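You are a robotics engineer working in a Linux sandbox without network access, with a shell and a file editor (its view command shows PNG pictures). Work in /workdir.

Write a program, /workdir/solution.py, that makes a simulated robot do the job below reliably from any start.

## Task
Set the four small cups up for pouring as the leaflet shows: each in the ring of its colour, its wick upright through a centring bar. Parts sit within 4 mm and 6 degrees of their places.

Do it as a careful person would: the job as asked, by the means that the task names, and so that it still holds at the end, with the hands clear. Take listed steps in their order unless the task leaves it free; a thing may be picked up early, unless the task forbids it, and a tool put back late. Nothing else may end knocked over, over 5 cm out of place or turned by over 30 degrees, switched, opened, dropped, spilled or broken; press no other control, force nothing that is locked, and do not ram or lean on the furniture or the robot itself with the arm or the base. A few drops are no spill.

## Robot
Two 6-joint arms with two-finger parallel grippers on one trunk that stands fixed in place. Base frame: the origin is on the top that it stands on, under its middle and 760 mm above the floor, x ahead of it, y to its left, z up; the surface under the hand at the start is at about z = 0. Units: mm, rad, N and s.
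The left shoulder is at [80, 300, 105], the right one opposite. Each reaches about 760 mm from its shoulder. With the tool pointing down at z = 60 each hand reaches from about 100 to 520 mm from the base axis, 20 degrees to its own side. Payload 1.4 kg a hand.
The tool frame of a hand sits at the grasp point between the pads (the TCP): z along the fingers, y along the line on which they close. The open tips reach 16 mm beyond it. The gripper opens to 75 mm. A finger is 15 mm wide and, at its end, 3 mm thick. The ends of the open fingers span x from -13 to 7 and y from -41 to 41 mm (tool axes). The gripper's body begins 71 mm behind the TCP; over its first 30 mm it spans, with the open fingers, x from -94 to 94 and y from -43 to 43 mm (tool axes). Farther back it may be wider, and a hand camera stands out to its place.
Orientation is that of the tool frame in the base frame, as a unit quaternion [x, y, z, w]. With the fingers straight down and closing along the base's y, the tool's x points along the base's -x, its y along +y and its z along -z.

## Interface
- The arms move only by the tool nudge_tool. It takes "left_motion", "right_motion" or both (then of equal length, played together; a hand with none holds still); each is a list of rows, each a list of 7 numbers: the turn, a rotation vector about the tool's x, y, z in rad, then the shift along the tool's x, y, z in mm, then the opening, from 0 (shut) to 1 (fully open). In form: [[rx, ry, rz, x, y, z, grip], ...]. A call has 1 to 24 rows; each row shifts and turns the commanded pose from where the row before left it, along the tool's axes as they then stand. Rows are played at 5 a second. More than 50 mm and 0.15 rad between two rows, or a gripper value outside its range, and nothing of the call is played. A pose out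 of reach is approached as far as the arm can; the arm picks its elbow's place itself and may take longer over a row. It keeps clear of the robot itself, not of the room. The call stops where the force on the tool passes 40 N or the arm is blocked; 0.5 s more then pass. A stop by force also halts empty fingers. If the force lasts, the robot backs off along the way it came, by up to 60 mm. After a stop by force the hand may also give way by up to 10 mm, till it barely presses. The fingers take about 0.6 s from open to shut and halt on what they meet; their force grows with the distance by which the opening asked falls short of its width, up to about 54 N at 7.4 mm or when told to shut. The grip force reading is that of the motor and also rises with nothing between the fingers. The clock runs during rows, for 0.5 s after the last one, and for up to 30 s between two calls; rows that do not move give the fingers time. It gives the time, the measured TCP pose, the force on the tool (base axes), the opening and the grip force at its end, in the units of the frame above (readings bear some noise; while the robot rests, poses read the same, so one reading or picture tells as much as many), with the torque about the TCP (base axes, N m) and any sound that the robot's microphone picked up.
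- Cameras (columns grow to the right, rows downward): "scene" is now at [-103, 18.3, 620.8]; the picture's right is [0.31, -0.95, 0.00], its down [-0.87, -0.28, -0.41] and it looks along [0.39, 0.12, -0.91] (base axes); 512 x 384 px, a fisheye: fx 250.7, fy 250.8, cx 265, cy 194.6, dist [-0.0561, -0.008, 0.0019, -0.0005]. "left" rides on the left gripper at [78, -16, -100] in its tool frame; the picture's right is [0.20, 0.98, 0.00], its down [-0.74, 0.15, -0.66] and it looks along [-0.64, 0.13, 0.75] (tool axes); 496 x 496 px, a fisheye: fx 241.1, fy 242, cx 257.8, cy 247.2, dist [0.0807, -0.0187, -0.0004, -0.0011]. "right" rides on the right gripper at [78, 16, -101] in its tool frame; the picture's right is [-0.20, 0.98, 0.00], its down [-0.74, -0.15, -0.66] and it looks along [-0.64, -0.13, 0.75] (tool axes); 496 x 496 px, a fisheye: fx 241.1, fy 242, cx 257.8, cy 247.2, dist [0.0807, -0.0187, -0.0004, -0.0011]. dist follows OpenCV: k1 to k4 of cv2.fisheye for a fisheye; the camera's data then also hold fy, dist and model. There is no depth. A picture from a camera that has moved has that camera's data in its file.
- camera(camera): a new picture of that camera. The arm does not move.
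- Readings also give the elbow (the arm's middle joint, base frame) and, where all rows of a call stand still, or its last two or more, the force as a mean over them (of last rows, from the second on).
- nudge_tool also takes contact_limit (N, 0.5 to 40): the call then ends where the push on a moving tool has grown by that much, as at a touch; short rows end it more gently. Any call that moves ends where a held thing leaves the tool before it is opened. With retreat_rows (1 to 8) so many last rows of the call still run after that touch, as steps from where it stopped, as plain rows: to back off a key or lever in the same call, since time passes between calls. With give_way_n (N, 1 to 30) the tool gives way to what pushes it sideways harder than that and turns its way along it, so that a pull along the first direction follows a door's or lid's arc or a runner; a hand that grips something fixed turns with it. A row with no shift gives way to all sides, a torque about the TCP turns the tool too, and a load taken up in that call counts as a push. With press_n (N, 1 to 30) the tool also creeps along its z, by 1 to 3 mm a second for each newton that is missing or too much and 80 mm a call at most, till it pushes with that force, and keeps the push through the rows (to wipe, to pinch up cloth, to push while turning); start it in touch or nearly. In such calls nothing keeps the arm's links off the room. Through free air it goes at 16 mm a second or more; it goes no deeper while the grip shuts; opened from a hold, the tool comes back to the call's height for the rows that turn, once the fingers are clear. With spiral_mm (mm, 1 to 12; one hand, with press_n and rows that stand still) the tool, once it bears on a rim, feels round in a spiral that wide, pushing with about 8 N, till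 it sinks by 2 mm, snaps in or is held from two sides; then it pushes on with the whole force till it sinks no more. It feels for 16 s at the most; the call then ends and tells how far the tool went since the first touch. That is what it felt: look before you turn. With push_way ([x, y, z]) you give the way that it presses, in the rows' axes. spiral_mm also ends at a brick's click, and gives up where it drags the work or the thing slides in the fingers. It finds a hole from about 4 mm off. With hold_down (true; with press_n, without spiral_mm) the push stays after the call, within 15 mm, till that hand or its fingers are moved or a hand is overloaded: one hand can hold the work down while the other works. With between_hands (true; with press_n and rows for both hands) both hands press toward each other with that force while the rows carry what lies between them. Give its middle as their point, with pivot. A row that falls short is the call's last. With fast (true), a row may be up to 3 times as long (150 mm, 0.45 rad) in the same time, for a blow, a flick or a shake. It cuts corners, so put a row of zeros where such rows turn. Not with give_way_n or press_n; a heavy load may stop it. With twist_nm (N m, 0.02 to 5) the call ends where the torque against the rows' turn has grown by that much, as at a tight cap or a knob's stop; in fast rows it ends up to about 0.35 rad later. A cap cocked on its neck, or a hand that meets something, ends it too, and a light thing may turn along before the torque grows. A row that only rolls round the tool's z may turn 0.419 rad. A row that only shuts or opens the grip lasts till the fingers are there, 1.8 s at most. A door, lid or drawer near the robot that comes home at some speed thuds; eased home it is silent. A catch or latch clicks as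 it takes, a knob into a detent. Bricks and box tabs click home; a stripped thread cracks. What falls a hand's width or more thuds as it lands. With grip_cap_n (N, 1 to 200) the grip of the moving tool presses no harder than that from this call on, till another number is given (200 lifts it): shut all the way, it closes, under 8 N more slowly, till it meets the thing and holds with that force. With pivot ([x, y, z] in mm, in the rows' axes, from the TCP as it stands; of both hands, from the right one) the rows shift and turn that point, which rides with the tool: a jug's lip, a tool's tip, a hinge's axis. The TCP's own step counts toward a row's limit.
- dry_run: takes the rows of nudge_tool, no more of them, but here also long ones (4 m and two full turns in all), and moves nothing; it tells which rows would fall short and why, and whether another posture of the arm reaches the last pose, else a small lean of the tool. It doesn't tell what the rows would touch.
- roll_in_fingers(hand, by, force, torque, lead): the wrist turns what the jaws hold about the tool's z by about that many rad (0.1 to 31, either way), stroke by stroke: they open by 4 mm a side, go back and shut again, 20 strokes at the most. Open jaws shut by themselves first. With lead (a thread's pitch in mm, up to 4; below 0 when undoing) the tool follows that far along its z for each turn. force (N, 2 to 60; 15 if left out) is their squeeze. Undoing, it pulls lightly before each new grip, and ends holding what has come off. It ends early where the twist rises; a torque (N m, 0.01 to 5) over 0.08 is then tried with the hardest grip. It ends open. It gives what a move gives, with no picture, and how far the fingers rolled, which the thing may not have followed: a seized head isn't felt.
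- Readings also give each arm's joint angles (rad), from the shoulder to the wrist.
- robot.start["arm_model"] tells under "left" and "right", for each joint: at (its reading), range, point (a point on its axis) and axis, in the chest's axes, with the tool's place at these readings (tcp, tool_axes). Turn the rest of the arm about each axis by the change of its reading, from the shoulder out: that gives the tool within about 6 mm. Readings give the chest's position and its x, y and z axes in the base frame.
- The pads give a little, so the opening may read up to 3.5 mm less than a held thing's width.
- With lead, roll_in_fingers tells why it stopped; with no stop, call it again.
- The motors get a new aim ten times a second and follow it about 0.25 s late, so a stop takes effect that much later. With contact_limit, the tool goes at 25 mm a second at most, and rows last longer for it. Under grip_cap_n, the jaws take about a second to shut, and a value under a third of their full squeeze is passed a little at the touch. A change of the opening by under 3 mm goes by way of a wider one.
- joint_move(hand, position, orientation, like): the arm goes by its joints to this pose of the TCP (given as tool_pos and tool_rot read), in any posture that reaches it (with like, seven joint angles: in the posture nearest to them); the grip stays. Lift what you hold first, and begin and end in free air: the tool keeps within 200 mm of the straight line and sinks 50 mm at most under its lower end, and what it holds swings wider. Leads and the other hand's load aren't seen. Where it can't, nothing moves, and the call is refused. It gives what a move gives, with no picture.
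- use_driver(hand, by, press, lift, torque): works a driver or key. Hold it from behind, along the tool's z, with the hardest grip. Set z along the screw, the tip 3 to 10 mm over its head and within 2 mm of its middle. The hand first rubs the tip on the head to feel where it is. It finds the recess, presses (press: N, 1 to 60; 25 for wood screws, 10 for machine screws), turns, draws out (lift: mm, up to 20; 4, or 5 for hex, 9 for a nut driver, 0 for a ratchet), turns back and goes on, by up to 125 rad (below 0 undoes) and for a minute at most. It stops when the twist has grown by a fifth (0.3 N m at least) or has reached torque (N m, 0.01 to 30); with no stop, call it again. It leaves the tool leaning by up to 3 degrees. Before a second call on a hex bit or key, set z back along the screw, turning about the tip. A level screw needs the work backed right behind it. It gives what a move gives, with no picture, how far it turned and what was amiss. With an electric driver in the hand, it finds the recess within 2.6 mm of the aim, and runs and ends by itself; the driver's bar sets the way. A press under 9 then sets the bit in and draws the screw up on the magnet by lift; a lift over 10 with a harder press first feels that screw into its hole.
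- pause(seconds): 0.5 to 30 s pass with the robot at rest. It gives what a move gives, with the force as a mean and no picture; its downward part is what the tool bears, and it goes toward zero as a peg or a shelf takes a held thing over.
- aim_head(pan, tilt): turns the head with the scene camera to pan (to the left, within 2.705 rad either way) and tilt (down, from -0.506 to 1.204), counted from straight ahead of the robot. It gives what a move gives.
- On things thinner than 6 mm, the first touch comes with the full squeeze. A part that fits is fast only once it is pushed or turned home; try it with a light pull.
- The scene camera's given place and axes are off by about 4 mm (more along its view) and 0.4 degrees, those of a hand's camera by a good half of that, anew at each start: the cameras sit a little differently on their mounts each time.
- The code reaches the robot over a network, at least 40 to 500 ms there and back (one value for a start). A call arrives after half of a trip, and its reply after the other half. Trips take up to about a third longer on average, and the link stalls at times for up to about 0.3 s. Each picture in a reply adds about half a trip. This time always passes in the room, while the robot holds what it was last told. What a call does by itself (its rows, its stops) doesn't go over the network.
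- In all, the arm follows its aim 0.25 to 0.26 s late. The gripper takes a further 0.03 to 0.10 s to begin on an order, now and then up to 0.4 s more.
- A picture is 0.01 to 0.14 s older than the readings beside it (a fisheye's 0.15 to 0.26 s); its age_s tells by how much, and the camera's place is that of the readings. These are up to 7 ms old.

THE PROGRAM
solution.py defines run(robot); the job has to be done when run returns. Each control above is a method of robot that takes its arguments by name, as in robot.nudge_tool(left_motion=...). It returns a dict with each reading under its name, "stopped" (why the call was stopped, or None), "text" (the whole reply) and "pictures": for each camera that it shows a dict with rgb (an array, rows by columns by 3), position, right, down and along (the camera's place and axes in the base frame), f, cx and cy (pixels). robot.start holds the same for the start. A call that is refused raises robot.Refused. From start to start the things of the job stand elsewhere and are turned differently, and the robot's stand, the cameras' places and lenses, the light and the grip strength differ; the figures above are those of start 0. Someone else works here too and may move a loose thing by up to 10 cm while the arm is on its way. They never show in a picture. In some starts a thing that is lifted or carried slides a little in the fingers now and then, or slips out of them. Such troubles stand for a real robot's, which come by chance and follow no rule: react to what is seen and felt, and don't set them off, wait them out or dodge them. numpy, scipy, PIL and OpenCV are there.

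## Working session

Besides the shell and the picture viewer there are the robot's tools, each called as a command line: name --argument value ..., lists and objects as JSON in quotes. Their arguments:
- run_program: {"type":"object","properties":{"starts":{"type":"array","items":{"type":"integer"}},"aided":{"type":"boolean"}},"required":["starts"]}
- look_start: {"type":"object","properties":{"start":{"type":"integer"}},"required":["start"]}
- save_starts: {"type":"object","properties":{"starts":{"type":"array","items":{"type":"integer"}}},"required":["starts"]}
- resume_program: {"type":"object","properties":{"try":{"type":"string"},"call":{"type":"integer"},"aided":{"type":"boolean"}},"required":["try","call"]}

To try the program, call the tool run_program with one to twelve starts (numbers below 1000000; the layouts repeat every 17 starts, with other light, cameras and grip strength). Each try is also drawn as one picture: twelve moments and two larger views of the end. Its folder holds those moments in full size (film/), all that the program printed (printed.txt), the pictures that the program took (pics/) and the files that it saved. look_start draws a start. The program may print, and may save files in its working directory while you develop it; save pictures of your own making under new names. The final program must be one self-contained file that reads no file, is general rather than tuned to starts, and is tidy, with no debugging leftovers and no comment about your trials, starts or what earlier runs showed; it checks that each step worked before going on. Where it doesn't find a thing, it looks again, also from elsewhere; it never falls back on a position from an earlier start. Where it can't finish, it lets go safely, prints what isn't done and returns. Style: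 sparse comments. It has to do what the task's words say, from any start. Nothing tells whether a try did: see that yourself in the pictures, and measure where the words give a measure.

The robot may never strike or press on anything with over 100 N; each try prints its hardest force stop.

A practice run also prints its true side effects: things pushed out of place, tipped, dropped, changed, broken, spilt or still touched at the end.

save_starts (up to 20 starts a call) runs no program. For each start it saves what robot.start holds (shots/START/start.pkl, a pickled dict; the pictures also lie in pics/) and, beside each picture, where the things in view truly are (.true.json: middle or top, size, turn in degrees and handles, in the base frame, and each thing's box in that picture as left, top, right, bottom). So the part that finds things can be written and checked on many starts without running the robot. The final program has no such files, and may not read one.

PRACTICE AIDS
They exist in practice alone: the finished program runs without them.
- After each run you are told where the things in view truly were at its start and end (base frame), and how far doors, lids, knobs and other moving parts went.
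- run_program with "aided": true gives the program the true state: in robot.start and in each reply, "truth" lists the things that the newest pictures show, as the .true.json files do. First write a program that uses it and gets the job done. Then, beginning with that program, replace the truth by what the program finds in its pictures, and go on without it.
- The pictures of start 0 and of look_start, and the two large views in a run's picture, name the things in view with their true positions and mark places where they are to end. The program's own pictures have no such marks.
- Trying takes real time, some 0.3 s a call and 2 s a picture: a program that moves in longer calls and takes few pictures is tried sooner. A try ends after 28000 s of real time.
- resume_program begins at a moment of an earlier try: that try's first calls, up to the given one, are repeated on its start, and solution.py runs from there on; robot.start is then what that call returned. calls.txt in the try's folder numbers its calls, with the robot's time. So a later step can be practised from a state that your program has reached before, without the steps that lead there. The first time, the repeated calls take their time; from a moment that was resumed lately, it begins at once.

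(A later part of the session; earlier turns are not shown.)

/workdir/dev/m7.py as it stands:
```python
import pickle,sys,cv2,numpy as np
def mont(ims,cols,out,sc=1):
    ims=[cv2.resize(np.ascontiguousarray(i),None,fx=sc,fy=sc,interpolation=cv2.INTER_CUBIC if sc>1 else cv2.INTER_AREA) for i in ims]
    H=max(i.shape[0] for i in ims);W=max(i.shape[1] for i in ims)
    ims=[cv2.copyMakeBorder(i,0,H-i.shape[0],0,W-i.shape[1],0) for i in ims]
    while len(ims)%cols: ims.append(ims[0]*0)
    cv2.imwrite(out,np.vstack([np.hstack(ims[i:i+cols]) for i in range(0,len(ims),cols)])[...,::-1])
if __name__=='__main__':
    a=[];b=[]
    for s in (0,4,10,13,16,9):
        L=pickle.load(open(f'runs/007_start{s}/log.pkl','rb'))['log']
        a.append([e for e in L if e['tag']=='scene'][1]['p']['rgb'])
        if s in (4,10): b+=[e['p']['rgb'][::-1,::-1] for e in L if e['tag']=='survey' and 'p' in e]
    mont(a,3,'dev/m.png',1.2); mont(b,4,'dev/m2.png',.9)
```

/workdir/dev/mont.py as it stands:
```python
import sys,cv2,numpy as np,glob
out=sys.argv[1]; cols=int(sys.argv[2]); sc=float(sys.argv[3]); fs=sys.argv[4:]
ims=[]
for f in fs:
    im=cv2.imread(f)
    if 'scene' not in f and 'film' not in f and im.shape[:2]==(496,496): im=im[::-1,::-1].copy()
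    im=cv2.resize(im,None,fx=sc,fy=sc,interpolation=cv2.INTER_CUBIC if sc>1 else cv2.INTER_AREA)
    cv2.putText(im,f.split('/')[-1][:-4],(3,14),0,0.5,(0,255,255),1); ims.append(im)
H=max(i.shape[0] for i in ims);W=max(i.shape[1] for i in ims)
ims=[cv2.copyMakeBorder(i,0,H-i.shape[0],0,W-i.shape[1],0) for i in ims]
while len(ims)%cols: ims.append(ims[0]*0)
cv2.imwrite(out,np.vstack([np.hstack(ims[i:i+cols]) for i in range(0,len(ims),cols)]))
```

View /workdir/dev/m.png

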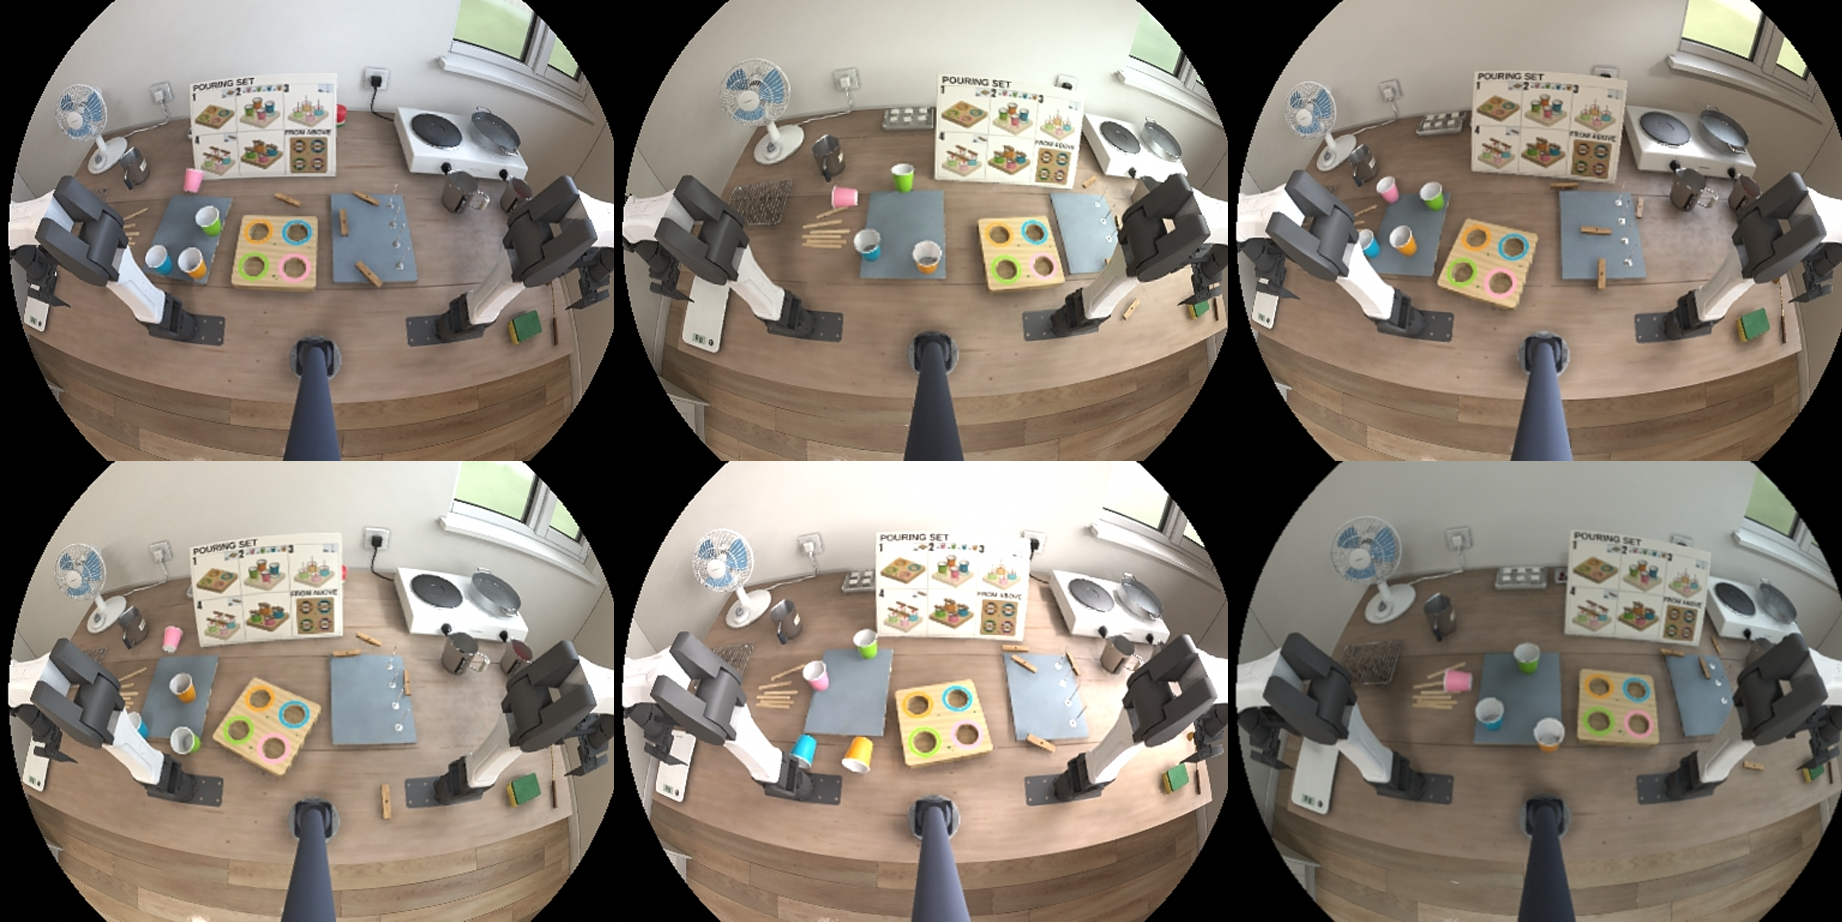

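View /workdir/dev/m2.png

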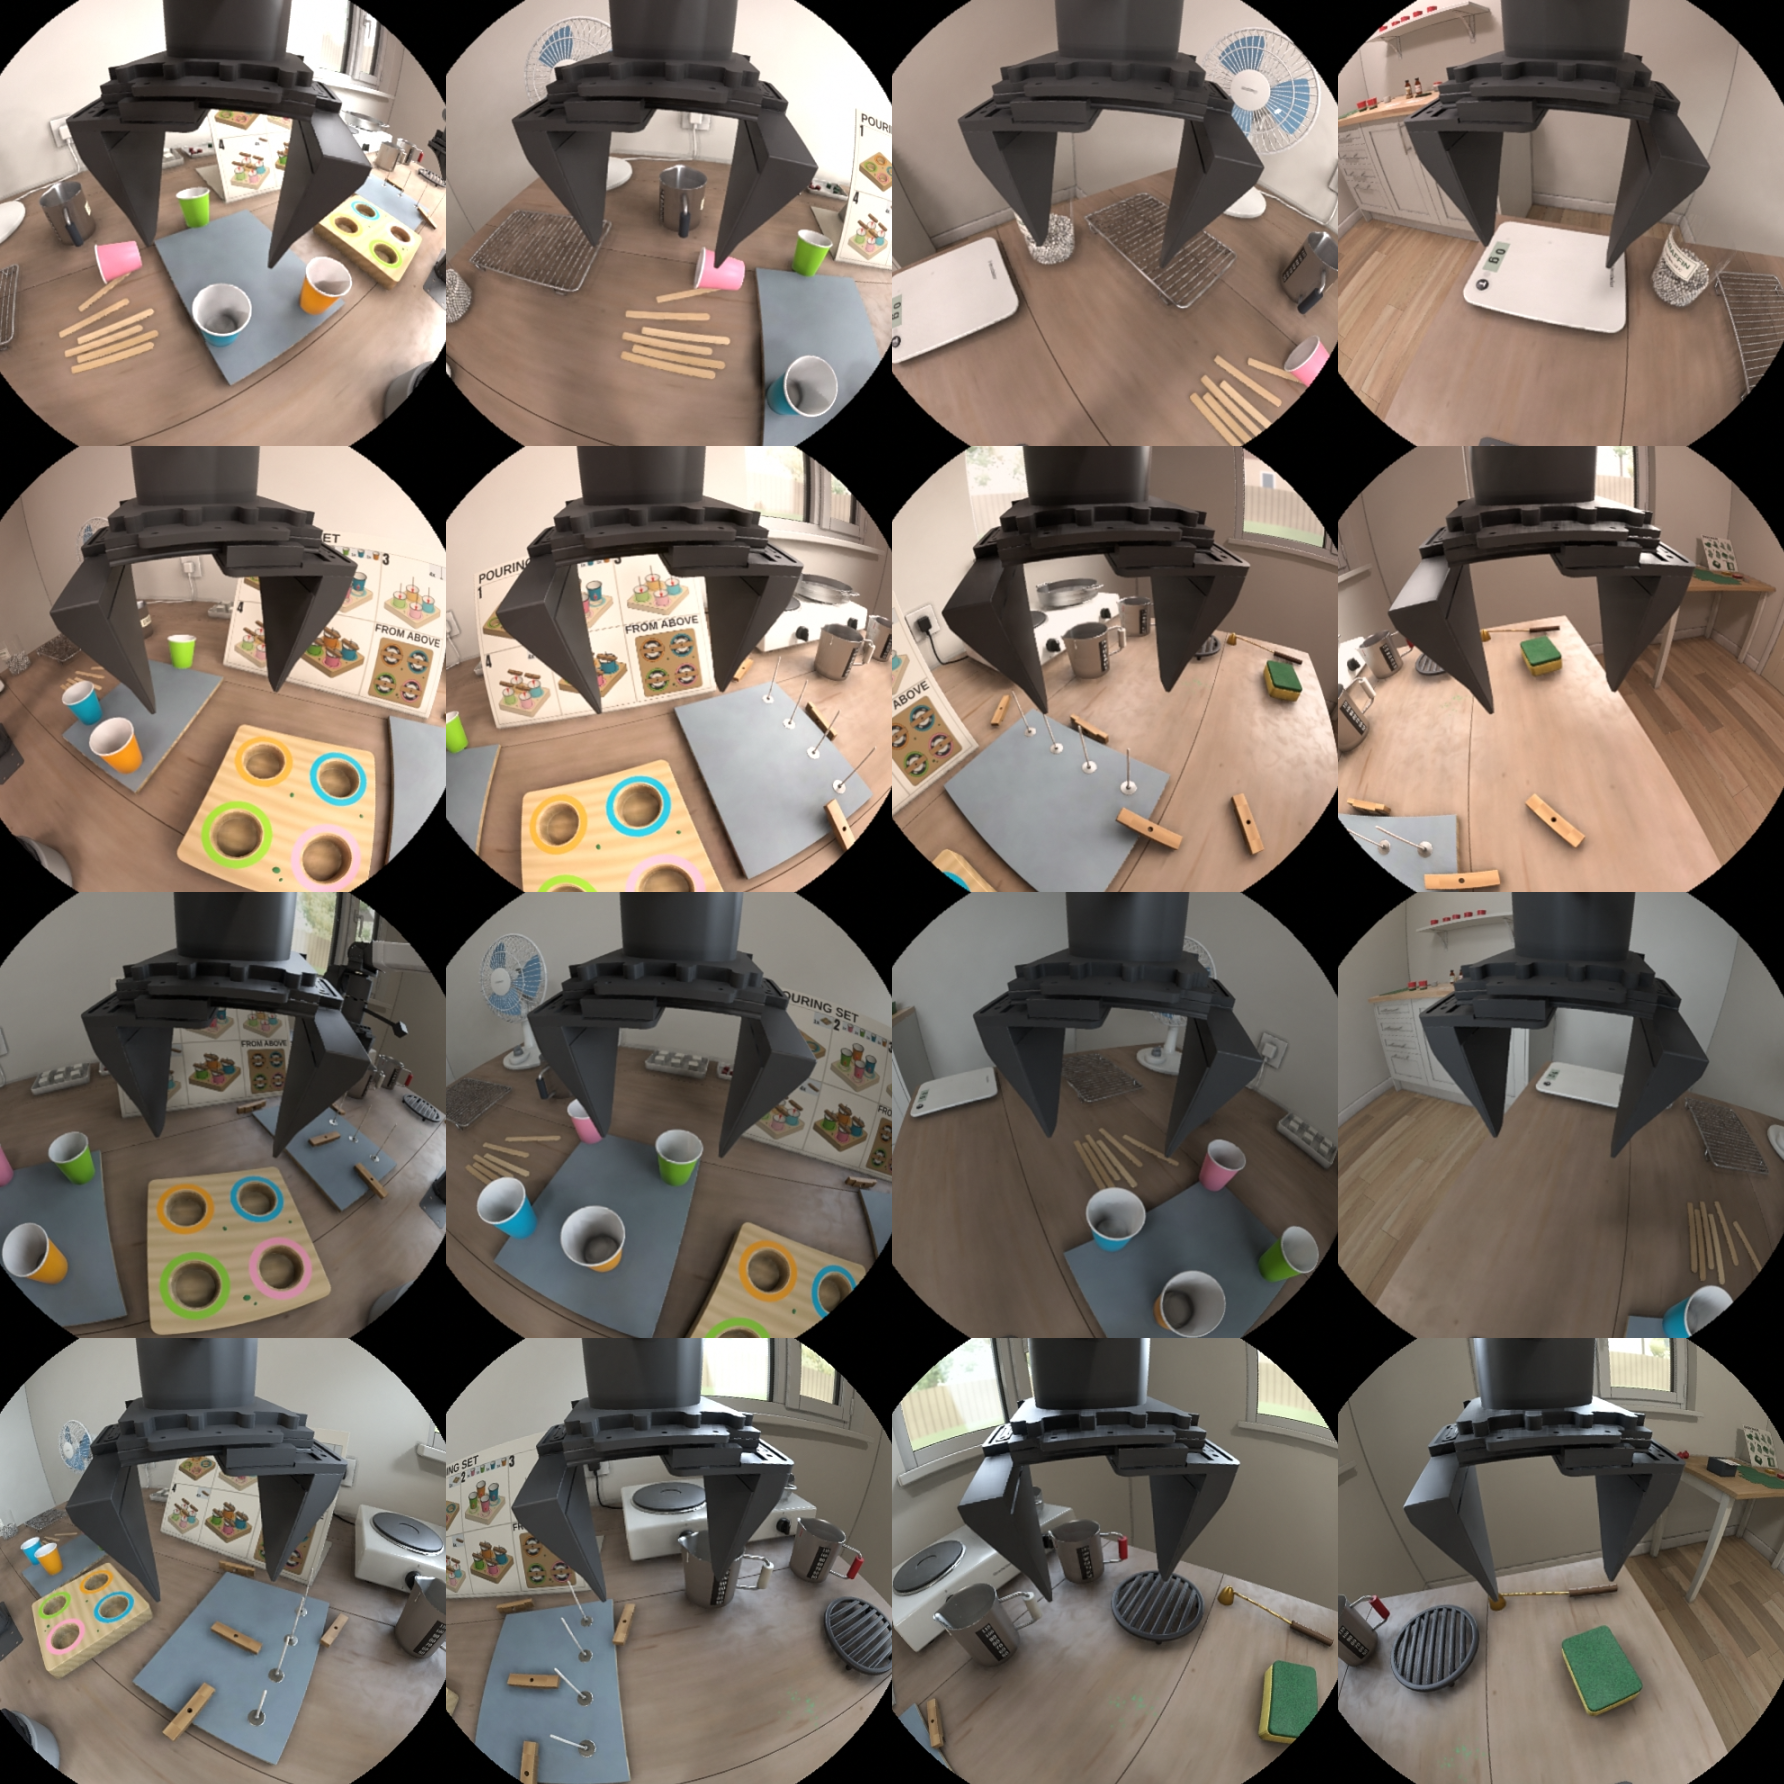

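```bash
cd /workdir; cat > dev/hist.py <<'E'
import pickle,glob,cv2,numpy as np
from m7 import mont
ims=[]
for f in sorted(glob.glob('runs/007_start*/log.pkl')):
    L=pickle.load(open(f,'rb'))['log']
    for h in ('scene','left'):
        P=np.vstack([cv2.blur(e['p']['rgb'],(2,2)).reshape(-1,3) for e in L if 'p' in e and e['h']==h and e['tag'] in('scene','survey')]).astype(np.float32)
        P=P[P.sum(1)>90]; s=P.sum(1)+30
        a=(P[:,0]-P[:,1])/s; b=(P[:,1]-P[:,2])/s
        H=np.histogram2d(-b,a,bins=300,range=[[-.5,.25],[-.4,.35]])[0]
        im=cv2.applyColorMap(np.uint8(np.clip(np.log1p(H)*45,0,255)),cv2.COLORMAP_INFERNO)[...,::-1].copy()
        for k in np.arange(-.4,.5,.1):
            x=int((k+.4)*400); y=int((.5-k)*400); c=(0,255,0) if abs(k)<.01 else (0,90,0)
            im[::3,min(x,299)]=c; im[min(y,299),::3]=c
        cv2.putText(im,f[9:16]+h,(3,12),0,.4,(255,255,255)); ims.append(im)
mont(ims,6,'dev/m.png')
E
PYTHONPATH=dev python dev/hist.py; python - <<'E'
import pickle
L=pickle.load(open('/workdir/runs/007_start4/log.pkl','rb'))
e=[e for e in L['log'] if e['tag']=='survey' and 'p' in e][5]
for t in e['truth'][:6]: print(t)
print(e['p'].keys()); print(e['r']['text'])
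E
```

```text
{'name': 'pouring jig', 'centre': [241.0, -212.0, 14.0], 'size': [190.0, 190.0, 28.0], 'yaw': -87.0, 'tilt': 0, 'foot_top_z': [0.0, 28.0]}
{'name': 'small casting cup', 'centre': [212.0, 12.0, 40.0], 'size': [59.0, 59.0, 62.0], 'yaw': 38.0, 'tilt': 0, 'foot_top_z': [9.0, 71.0]}
{'name': 'short waxed wick', 'centre': [220.0, -498.0, 52.0], 'size': [20.0, 20.0, 86.0], 'yaw': -90.0, 'tilt': 0, 'foot_top_z': [9.0, 95.0]}
{'name': 'wick centring bar', 'centre': [68.0, -514.0, 6.0], 'size': [76.0, 16.0, 11.0], 'yaw': -56.0, 'tilt': 0, 'foot_top_z': [0.0, 11.0]}
{'name': 'small casting cup', 'centre': [244.0, 146.0, 40.0], 'size': [59.0, 59.0, 62.0], 'yaw': 76.0, 'tilt': 0, 'foot_top_z': [9.0, 71.0]}
{'name': 'short waxed wick', 'centre': [280.0, -498.0, 52.0], 'size': [20.0, 20.0, 86.0], 'yaw': -90.0, 'tilt': 0, 'foot_top_z': [9.0, 95.0]}
dict_keys(['position', 'right', 'down', 'along', 'f', 'cx', 'cy', 'fy', 'dist', 'model', 'age_s', 'rgb'])
time_s: 22.4
left_tool_pos: [59.0, 532.6, 189.7]
left_tool_rot: [0.707, -0.7, -0.074, -0.075]
left_ft_force: [0.4, 2.9, 1.1]
left_torque: [0.07, 0.05, 0.03]
left_width: 75.0
left_gripper_force: 0.2
left_joint angles: [-1.576, -0.143, 0.0, 1.684, 1.391, 1.571, 0.005]
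left_elbow: [58.6, 279.8, 363.4]
right_tool_pos: [292.1, -299.2, 187.5]
right_tool_rot: [0.016, 0.994, -0.002, 0.104]
right_ft_force: [-0.5, 0.6, 2.3]
right_torque: [0.09, 0.1, 0.01]
right_width: 74.9
right_gripper_force: 0.1
right_joint angles: [0.002, -0.145, 0.0, 1.693, 1.386, 1.578, 0.033]
right_elbow: [43.4, -298.3, 365.5]
right joints allow a turn about the tool's z of: [2.094, -2.269]
chest position: [-0.0, 0.2, 105.0]
chest axes: [[1.0, 0.0, 0.0], [0.0, 1.0, 0.0], [0.0, 0.0, 1.0]]
head pan, tilt: [0.0, 1.002]Traceback (most recent call last):
  File "/workdir/dev/hist.py", line 1, in <module>
    import pickle,glob,cv2,numpy as np
ModuleNotFoundError: No module named 'cv2'
```

View /workdir/dev/m.png

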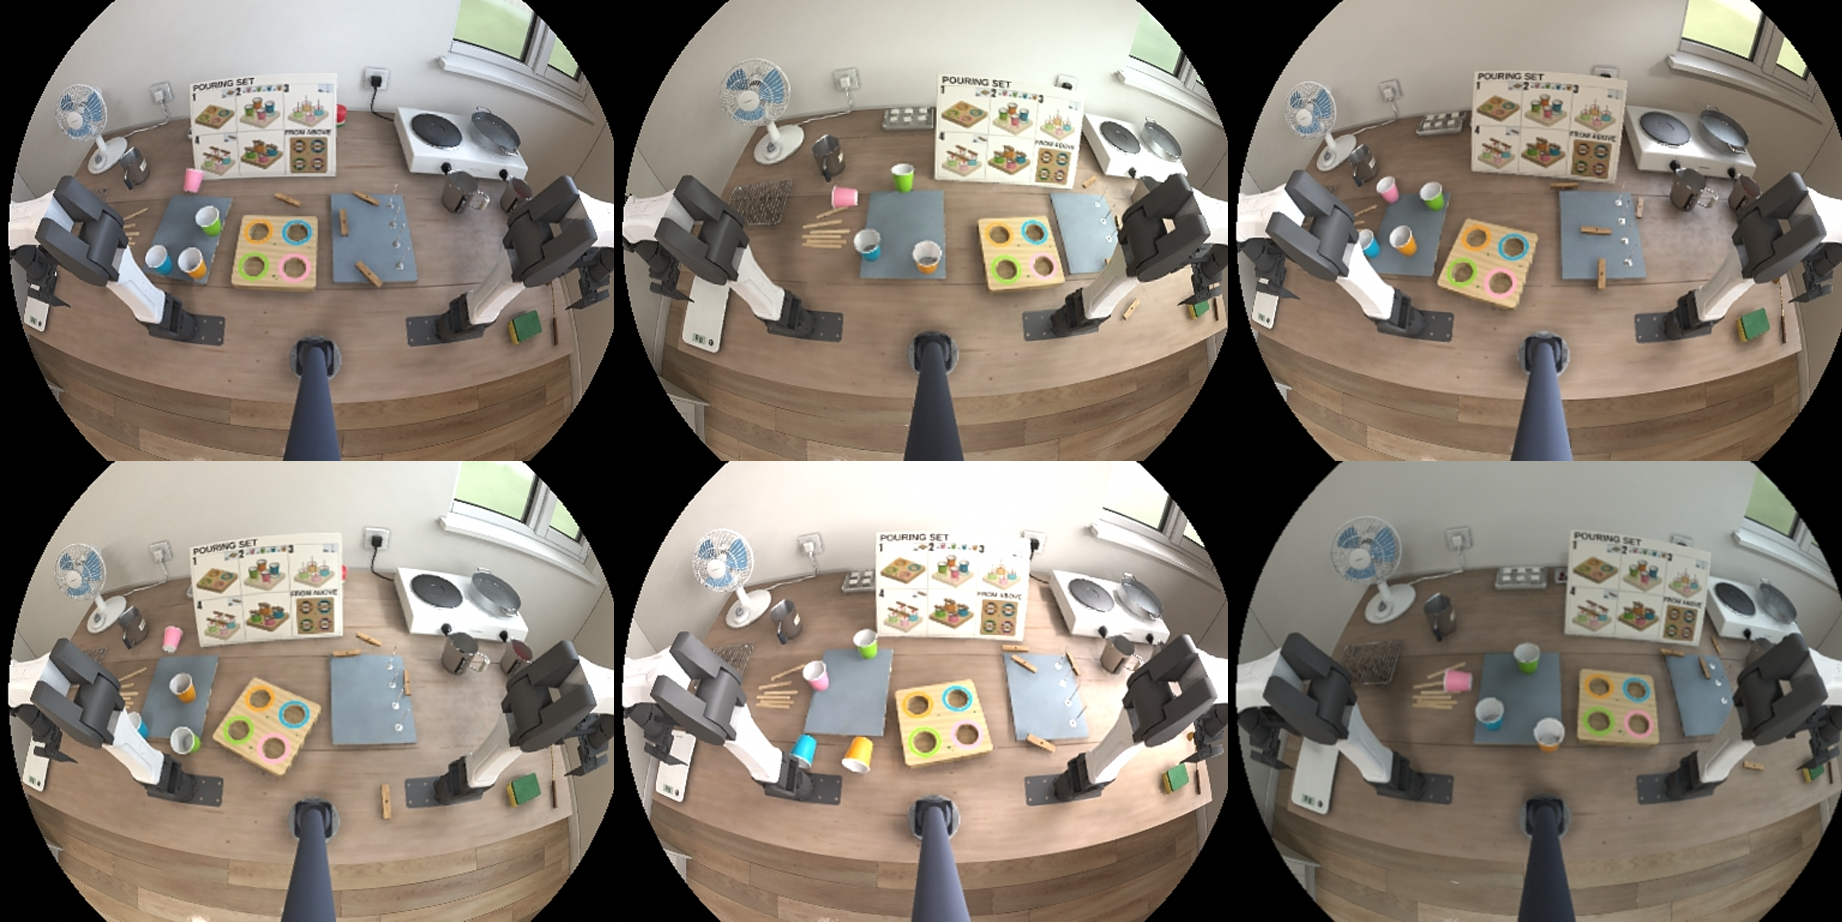

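```bash
cd /workdir; python dev/hist.py && echo ok
```

```text
ok
```

View /workdir/dev/m.png

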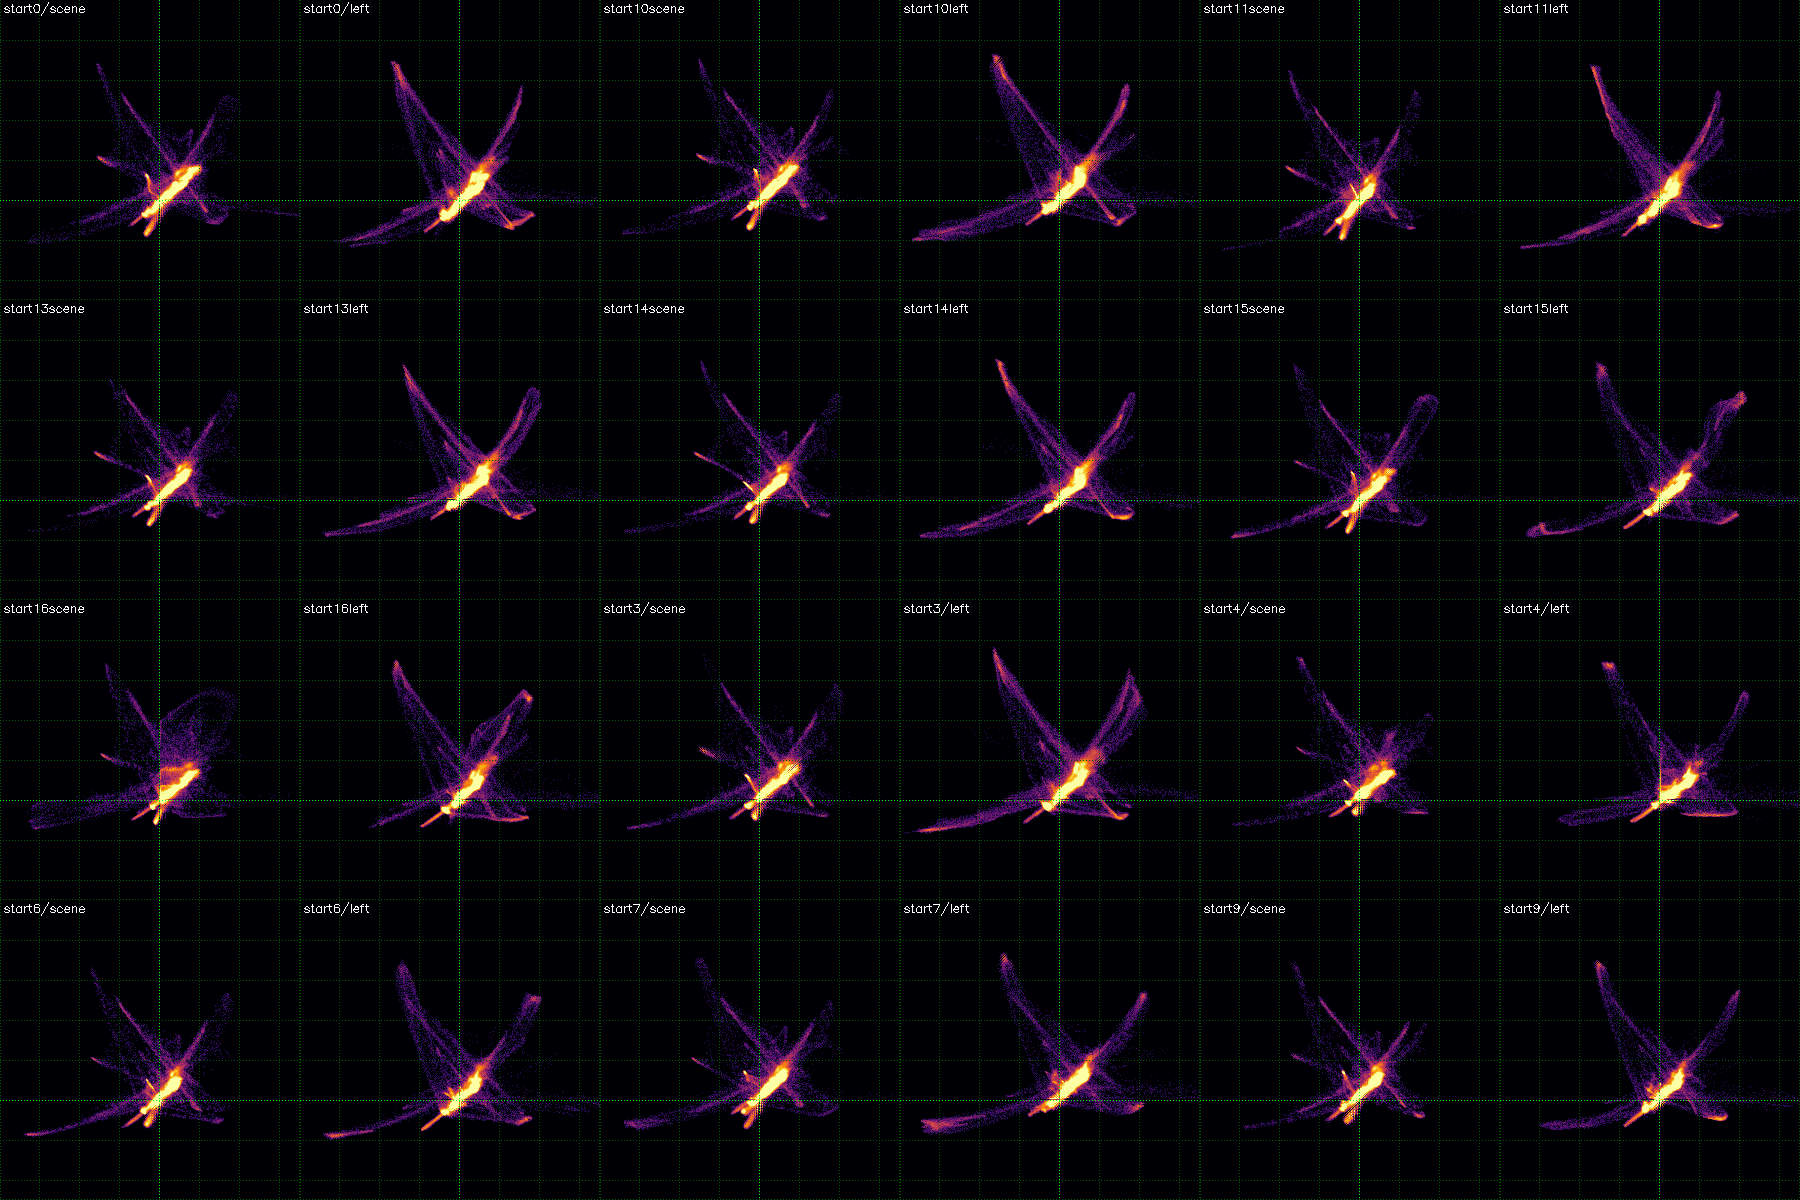

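```bash
cd /workdir/dev; python t4.py; cd ..; python dev/mont.py dev/m.png 4 0.9 runs/004_start0/pics/0{08,12,19}_left.png runs/004_start0/pics/0{26,31,35,38}_right.png runs/005_start10/pics/0{02,04,07,12,14}_right.png runs/005_start10/pics/0{19,24,26,30}_left.png
```

```text
006_start1 left mount reading sd [0.28 0.24 0.25] [  78.48  -16.31 -100.31]
(0, 0, 0) rms [1.56 1.84 1.27 1.44 1.65 2.41] sp 45.66
(1, 0, 0) rms [1.12 1.05 0.96 0.83 0.97 0.92] sp 45.72
(0, 1, 0) rms [1.53 1.86 1.03 1.37 1.53 2.42] sp 45.75
(1, 1, 0) rms [1.05 1.08 0.77 0.75 0.88 0.95] sp 45.79
   off [-7.65 43.49  9.92 21.46 47.85 33.16] bl [ -3.78  -0.7    1.58  -4.6   -5.22 -10.02] c [ -0.    -2.16  -0.41   2.34 -11.01   0.01] mount [-1.23  3.01  0.5 ] [-8.3  -1.73 -1.13]
(0, 1, 1) rms [0.98 0.91 0.58 0.67 0.78 0.92] sp 46.47
006_start1 right mount reading sd [0.44 0.28 0.27] [  78.4    15.46 -100.25]
(0, 0, 0) rms [1.17 1.34 0.76 1.03 1.41 2.05] sp 46.74
(1, 0, 0) rms [1.02 0.94 0.68 0.7  0.72 1.03] sp 46.46
(0, 1, 0) rms [1.05 1.36 0.73 0.94 1.14 1.95] sp 47.01
(1, 1, 0) rms [0.89 0.89 0.67 0.58 0.63 0.99] sp 46.80
   off [ 4.31 -8.76 18.66 -9.51 13.26  7.02] bl [-3.24 -1.14 -0.88 -4.49 -4.09 -6.34] c [ 0.    0.27 -0.71 13.88 22.05  0.  ] mount [ 0.58 -0.38  0.9 ] [-3.36  2.95  2.15]
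(0, 1, 1) rms [0.72 0.97 0.58 0.65 0.51 0.79] sp 46.80
006_start16 left mount reading sd [0.3  0.35 0.24] [  78.18  -16.32 -100.3 ]
(0, 0, 0) rms [0.85 0.93 0.9  0.69 0.87 1.51] sp 46.16
(1, 0, 0) rms [0.71 0.51 0.69 0.52 0.61 0.83] sp 46.09
(0, 1, 0) rms [0.88 0.93 0.85 0.69 0.86 1.48] sp 46.12
(1, 1, 0) rms [0.72 0.49 0.68 0.51 0.61 0.83] sp 46.09
   off [  -2.18   24.31   10.63   -2.24   -9.56 -103.7 ] bl [-2.37 -1.44  0.46 -2.1  -2.89 -5.14] c [-0.   -0.31 -1.09  1.09  6.58 -0.01] mount [-0.15 -0.38  0.14] [-8.9  -6.51 -3.38]
(0, 1, 1) rms [0.56 0.55 0.5  0.38 0.46 0.83] sp 46.41
006_start16 right mount reading sd [0.36 0.44 0.38] [  78.13   15.66 -100.19]
(0, 0, 0) rms [1.15 0.92 0.7  1.   0.71 1.54] sp 47.39
(1, 0, 0) rms [0.86 1.09 0.7  0.8  0.48 0.71] sp 46.97
(0, 1, 0) rms [1.1  0.73 0.47 0.78 0.64 1.57] sp 47.47
(1, 1, 0) rms [0.87 0.83 0.49 0.69 0.51 0.71] sp 47.01
   off [ -4.86 -16.49  40.16 -11.4   -6.43  15.63] bl [-2.75 -1.11 -0.36 -1.17 -3.64 -5.06] c [-0.    1.21 -3.59 18.5  12.64 -0.  ] mount [0.85 0.11 1.59] [-12.14   5.     3.83]
(0, 1, 1) rms [0.73 0.61 0.51 0.61 0.38 0.56] sp 47.04
```

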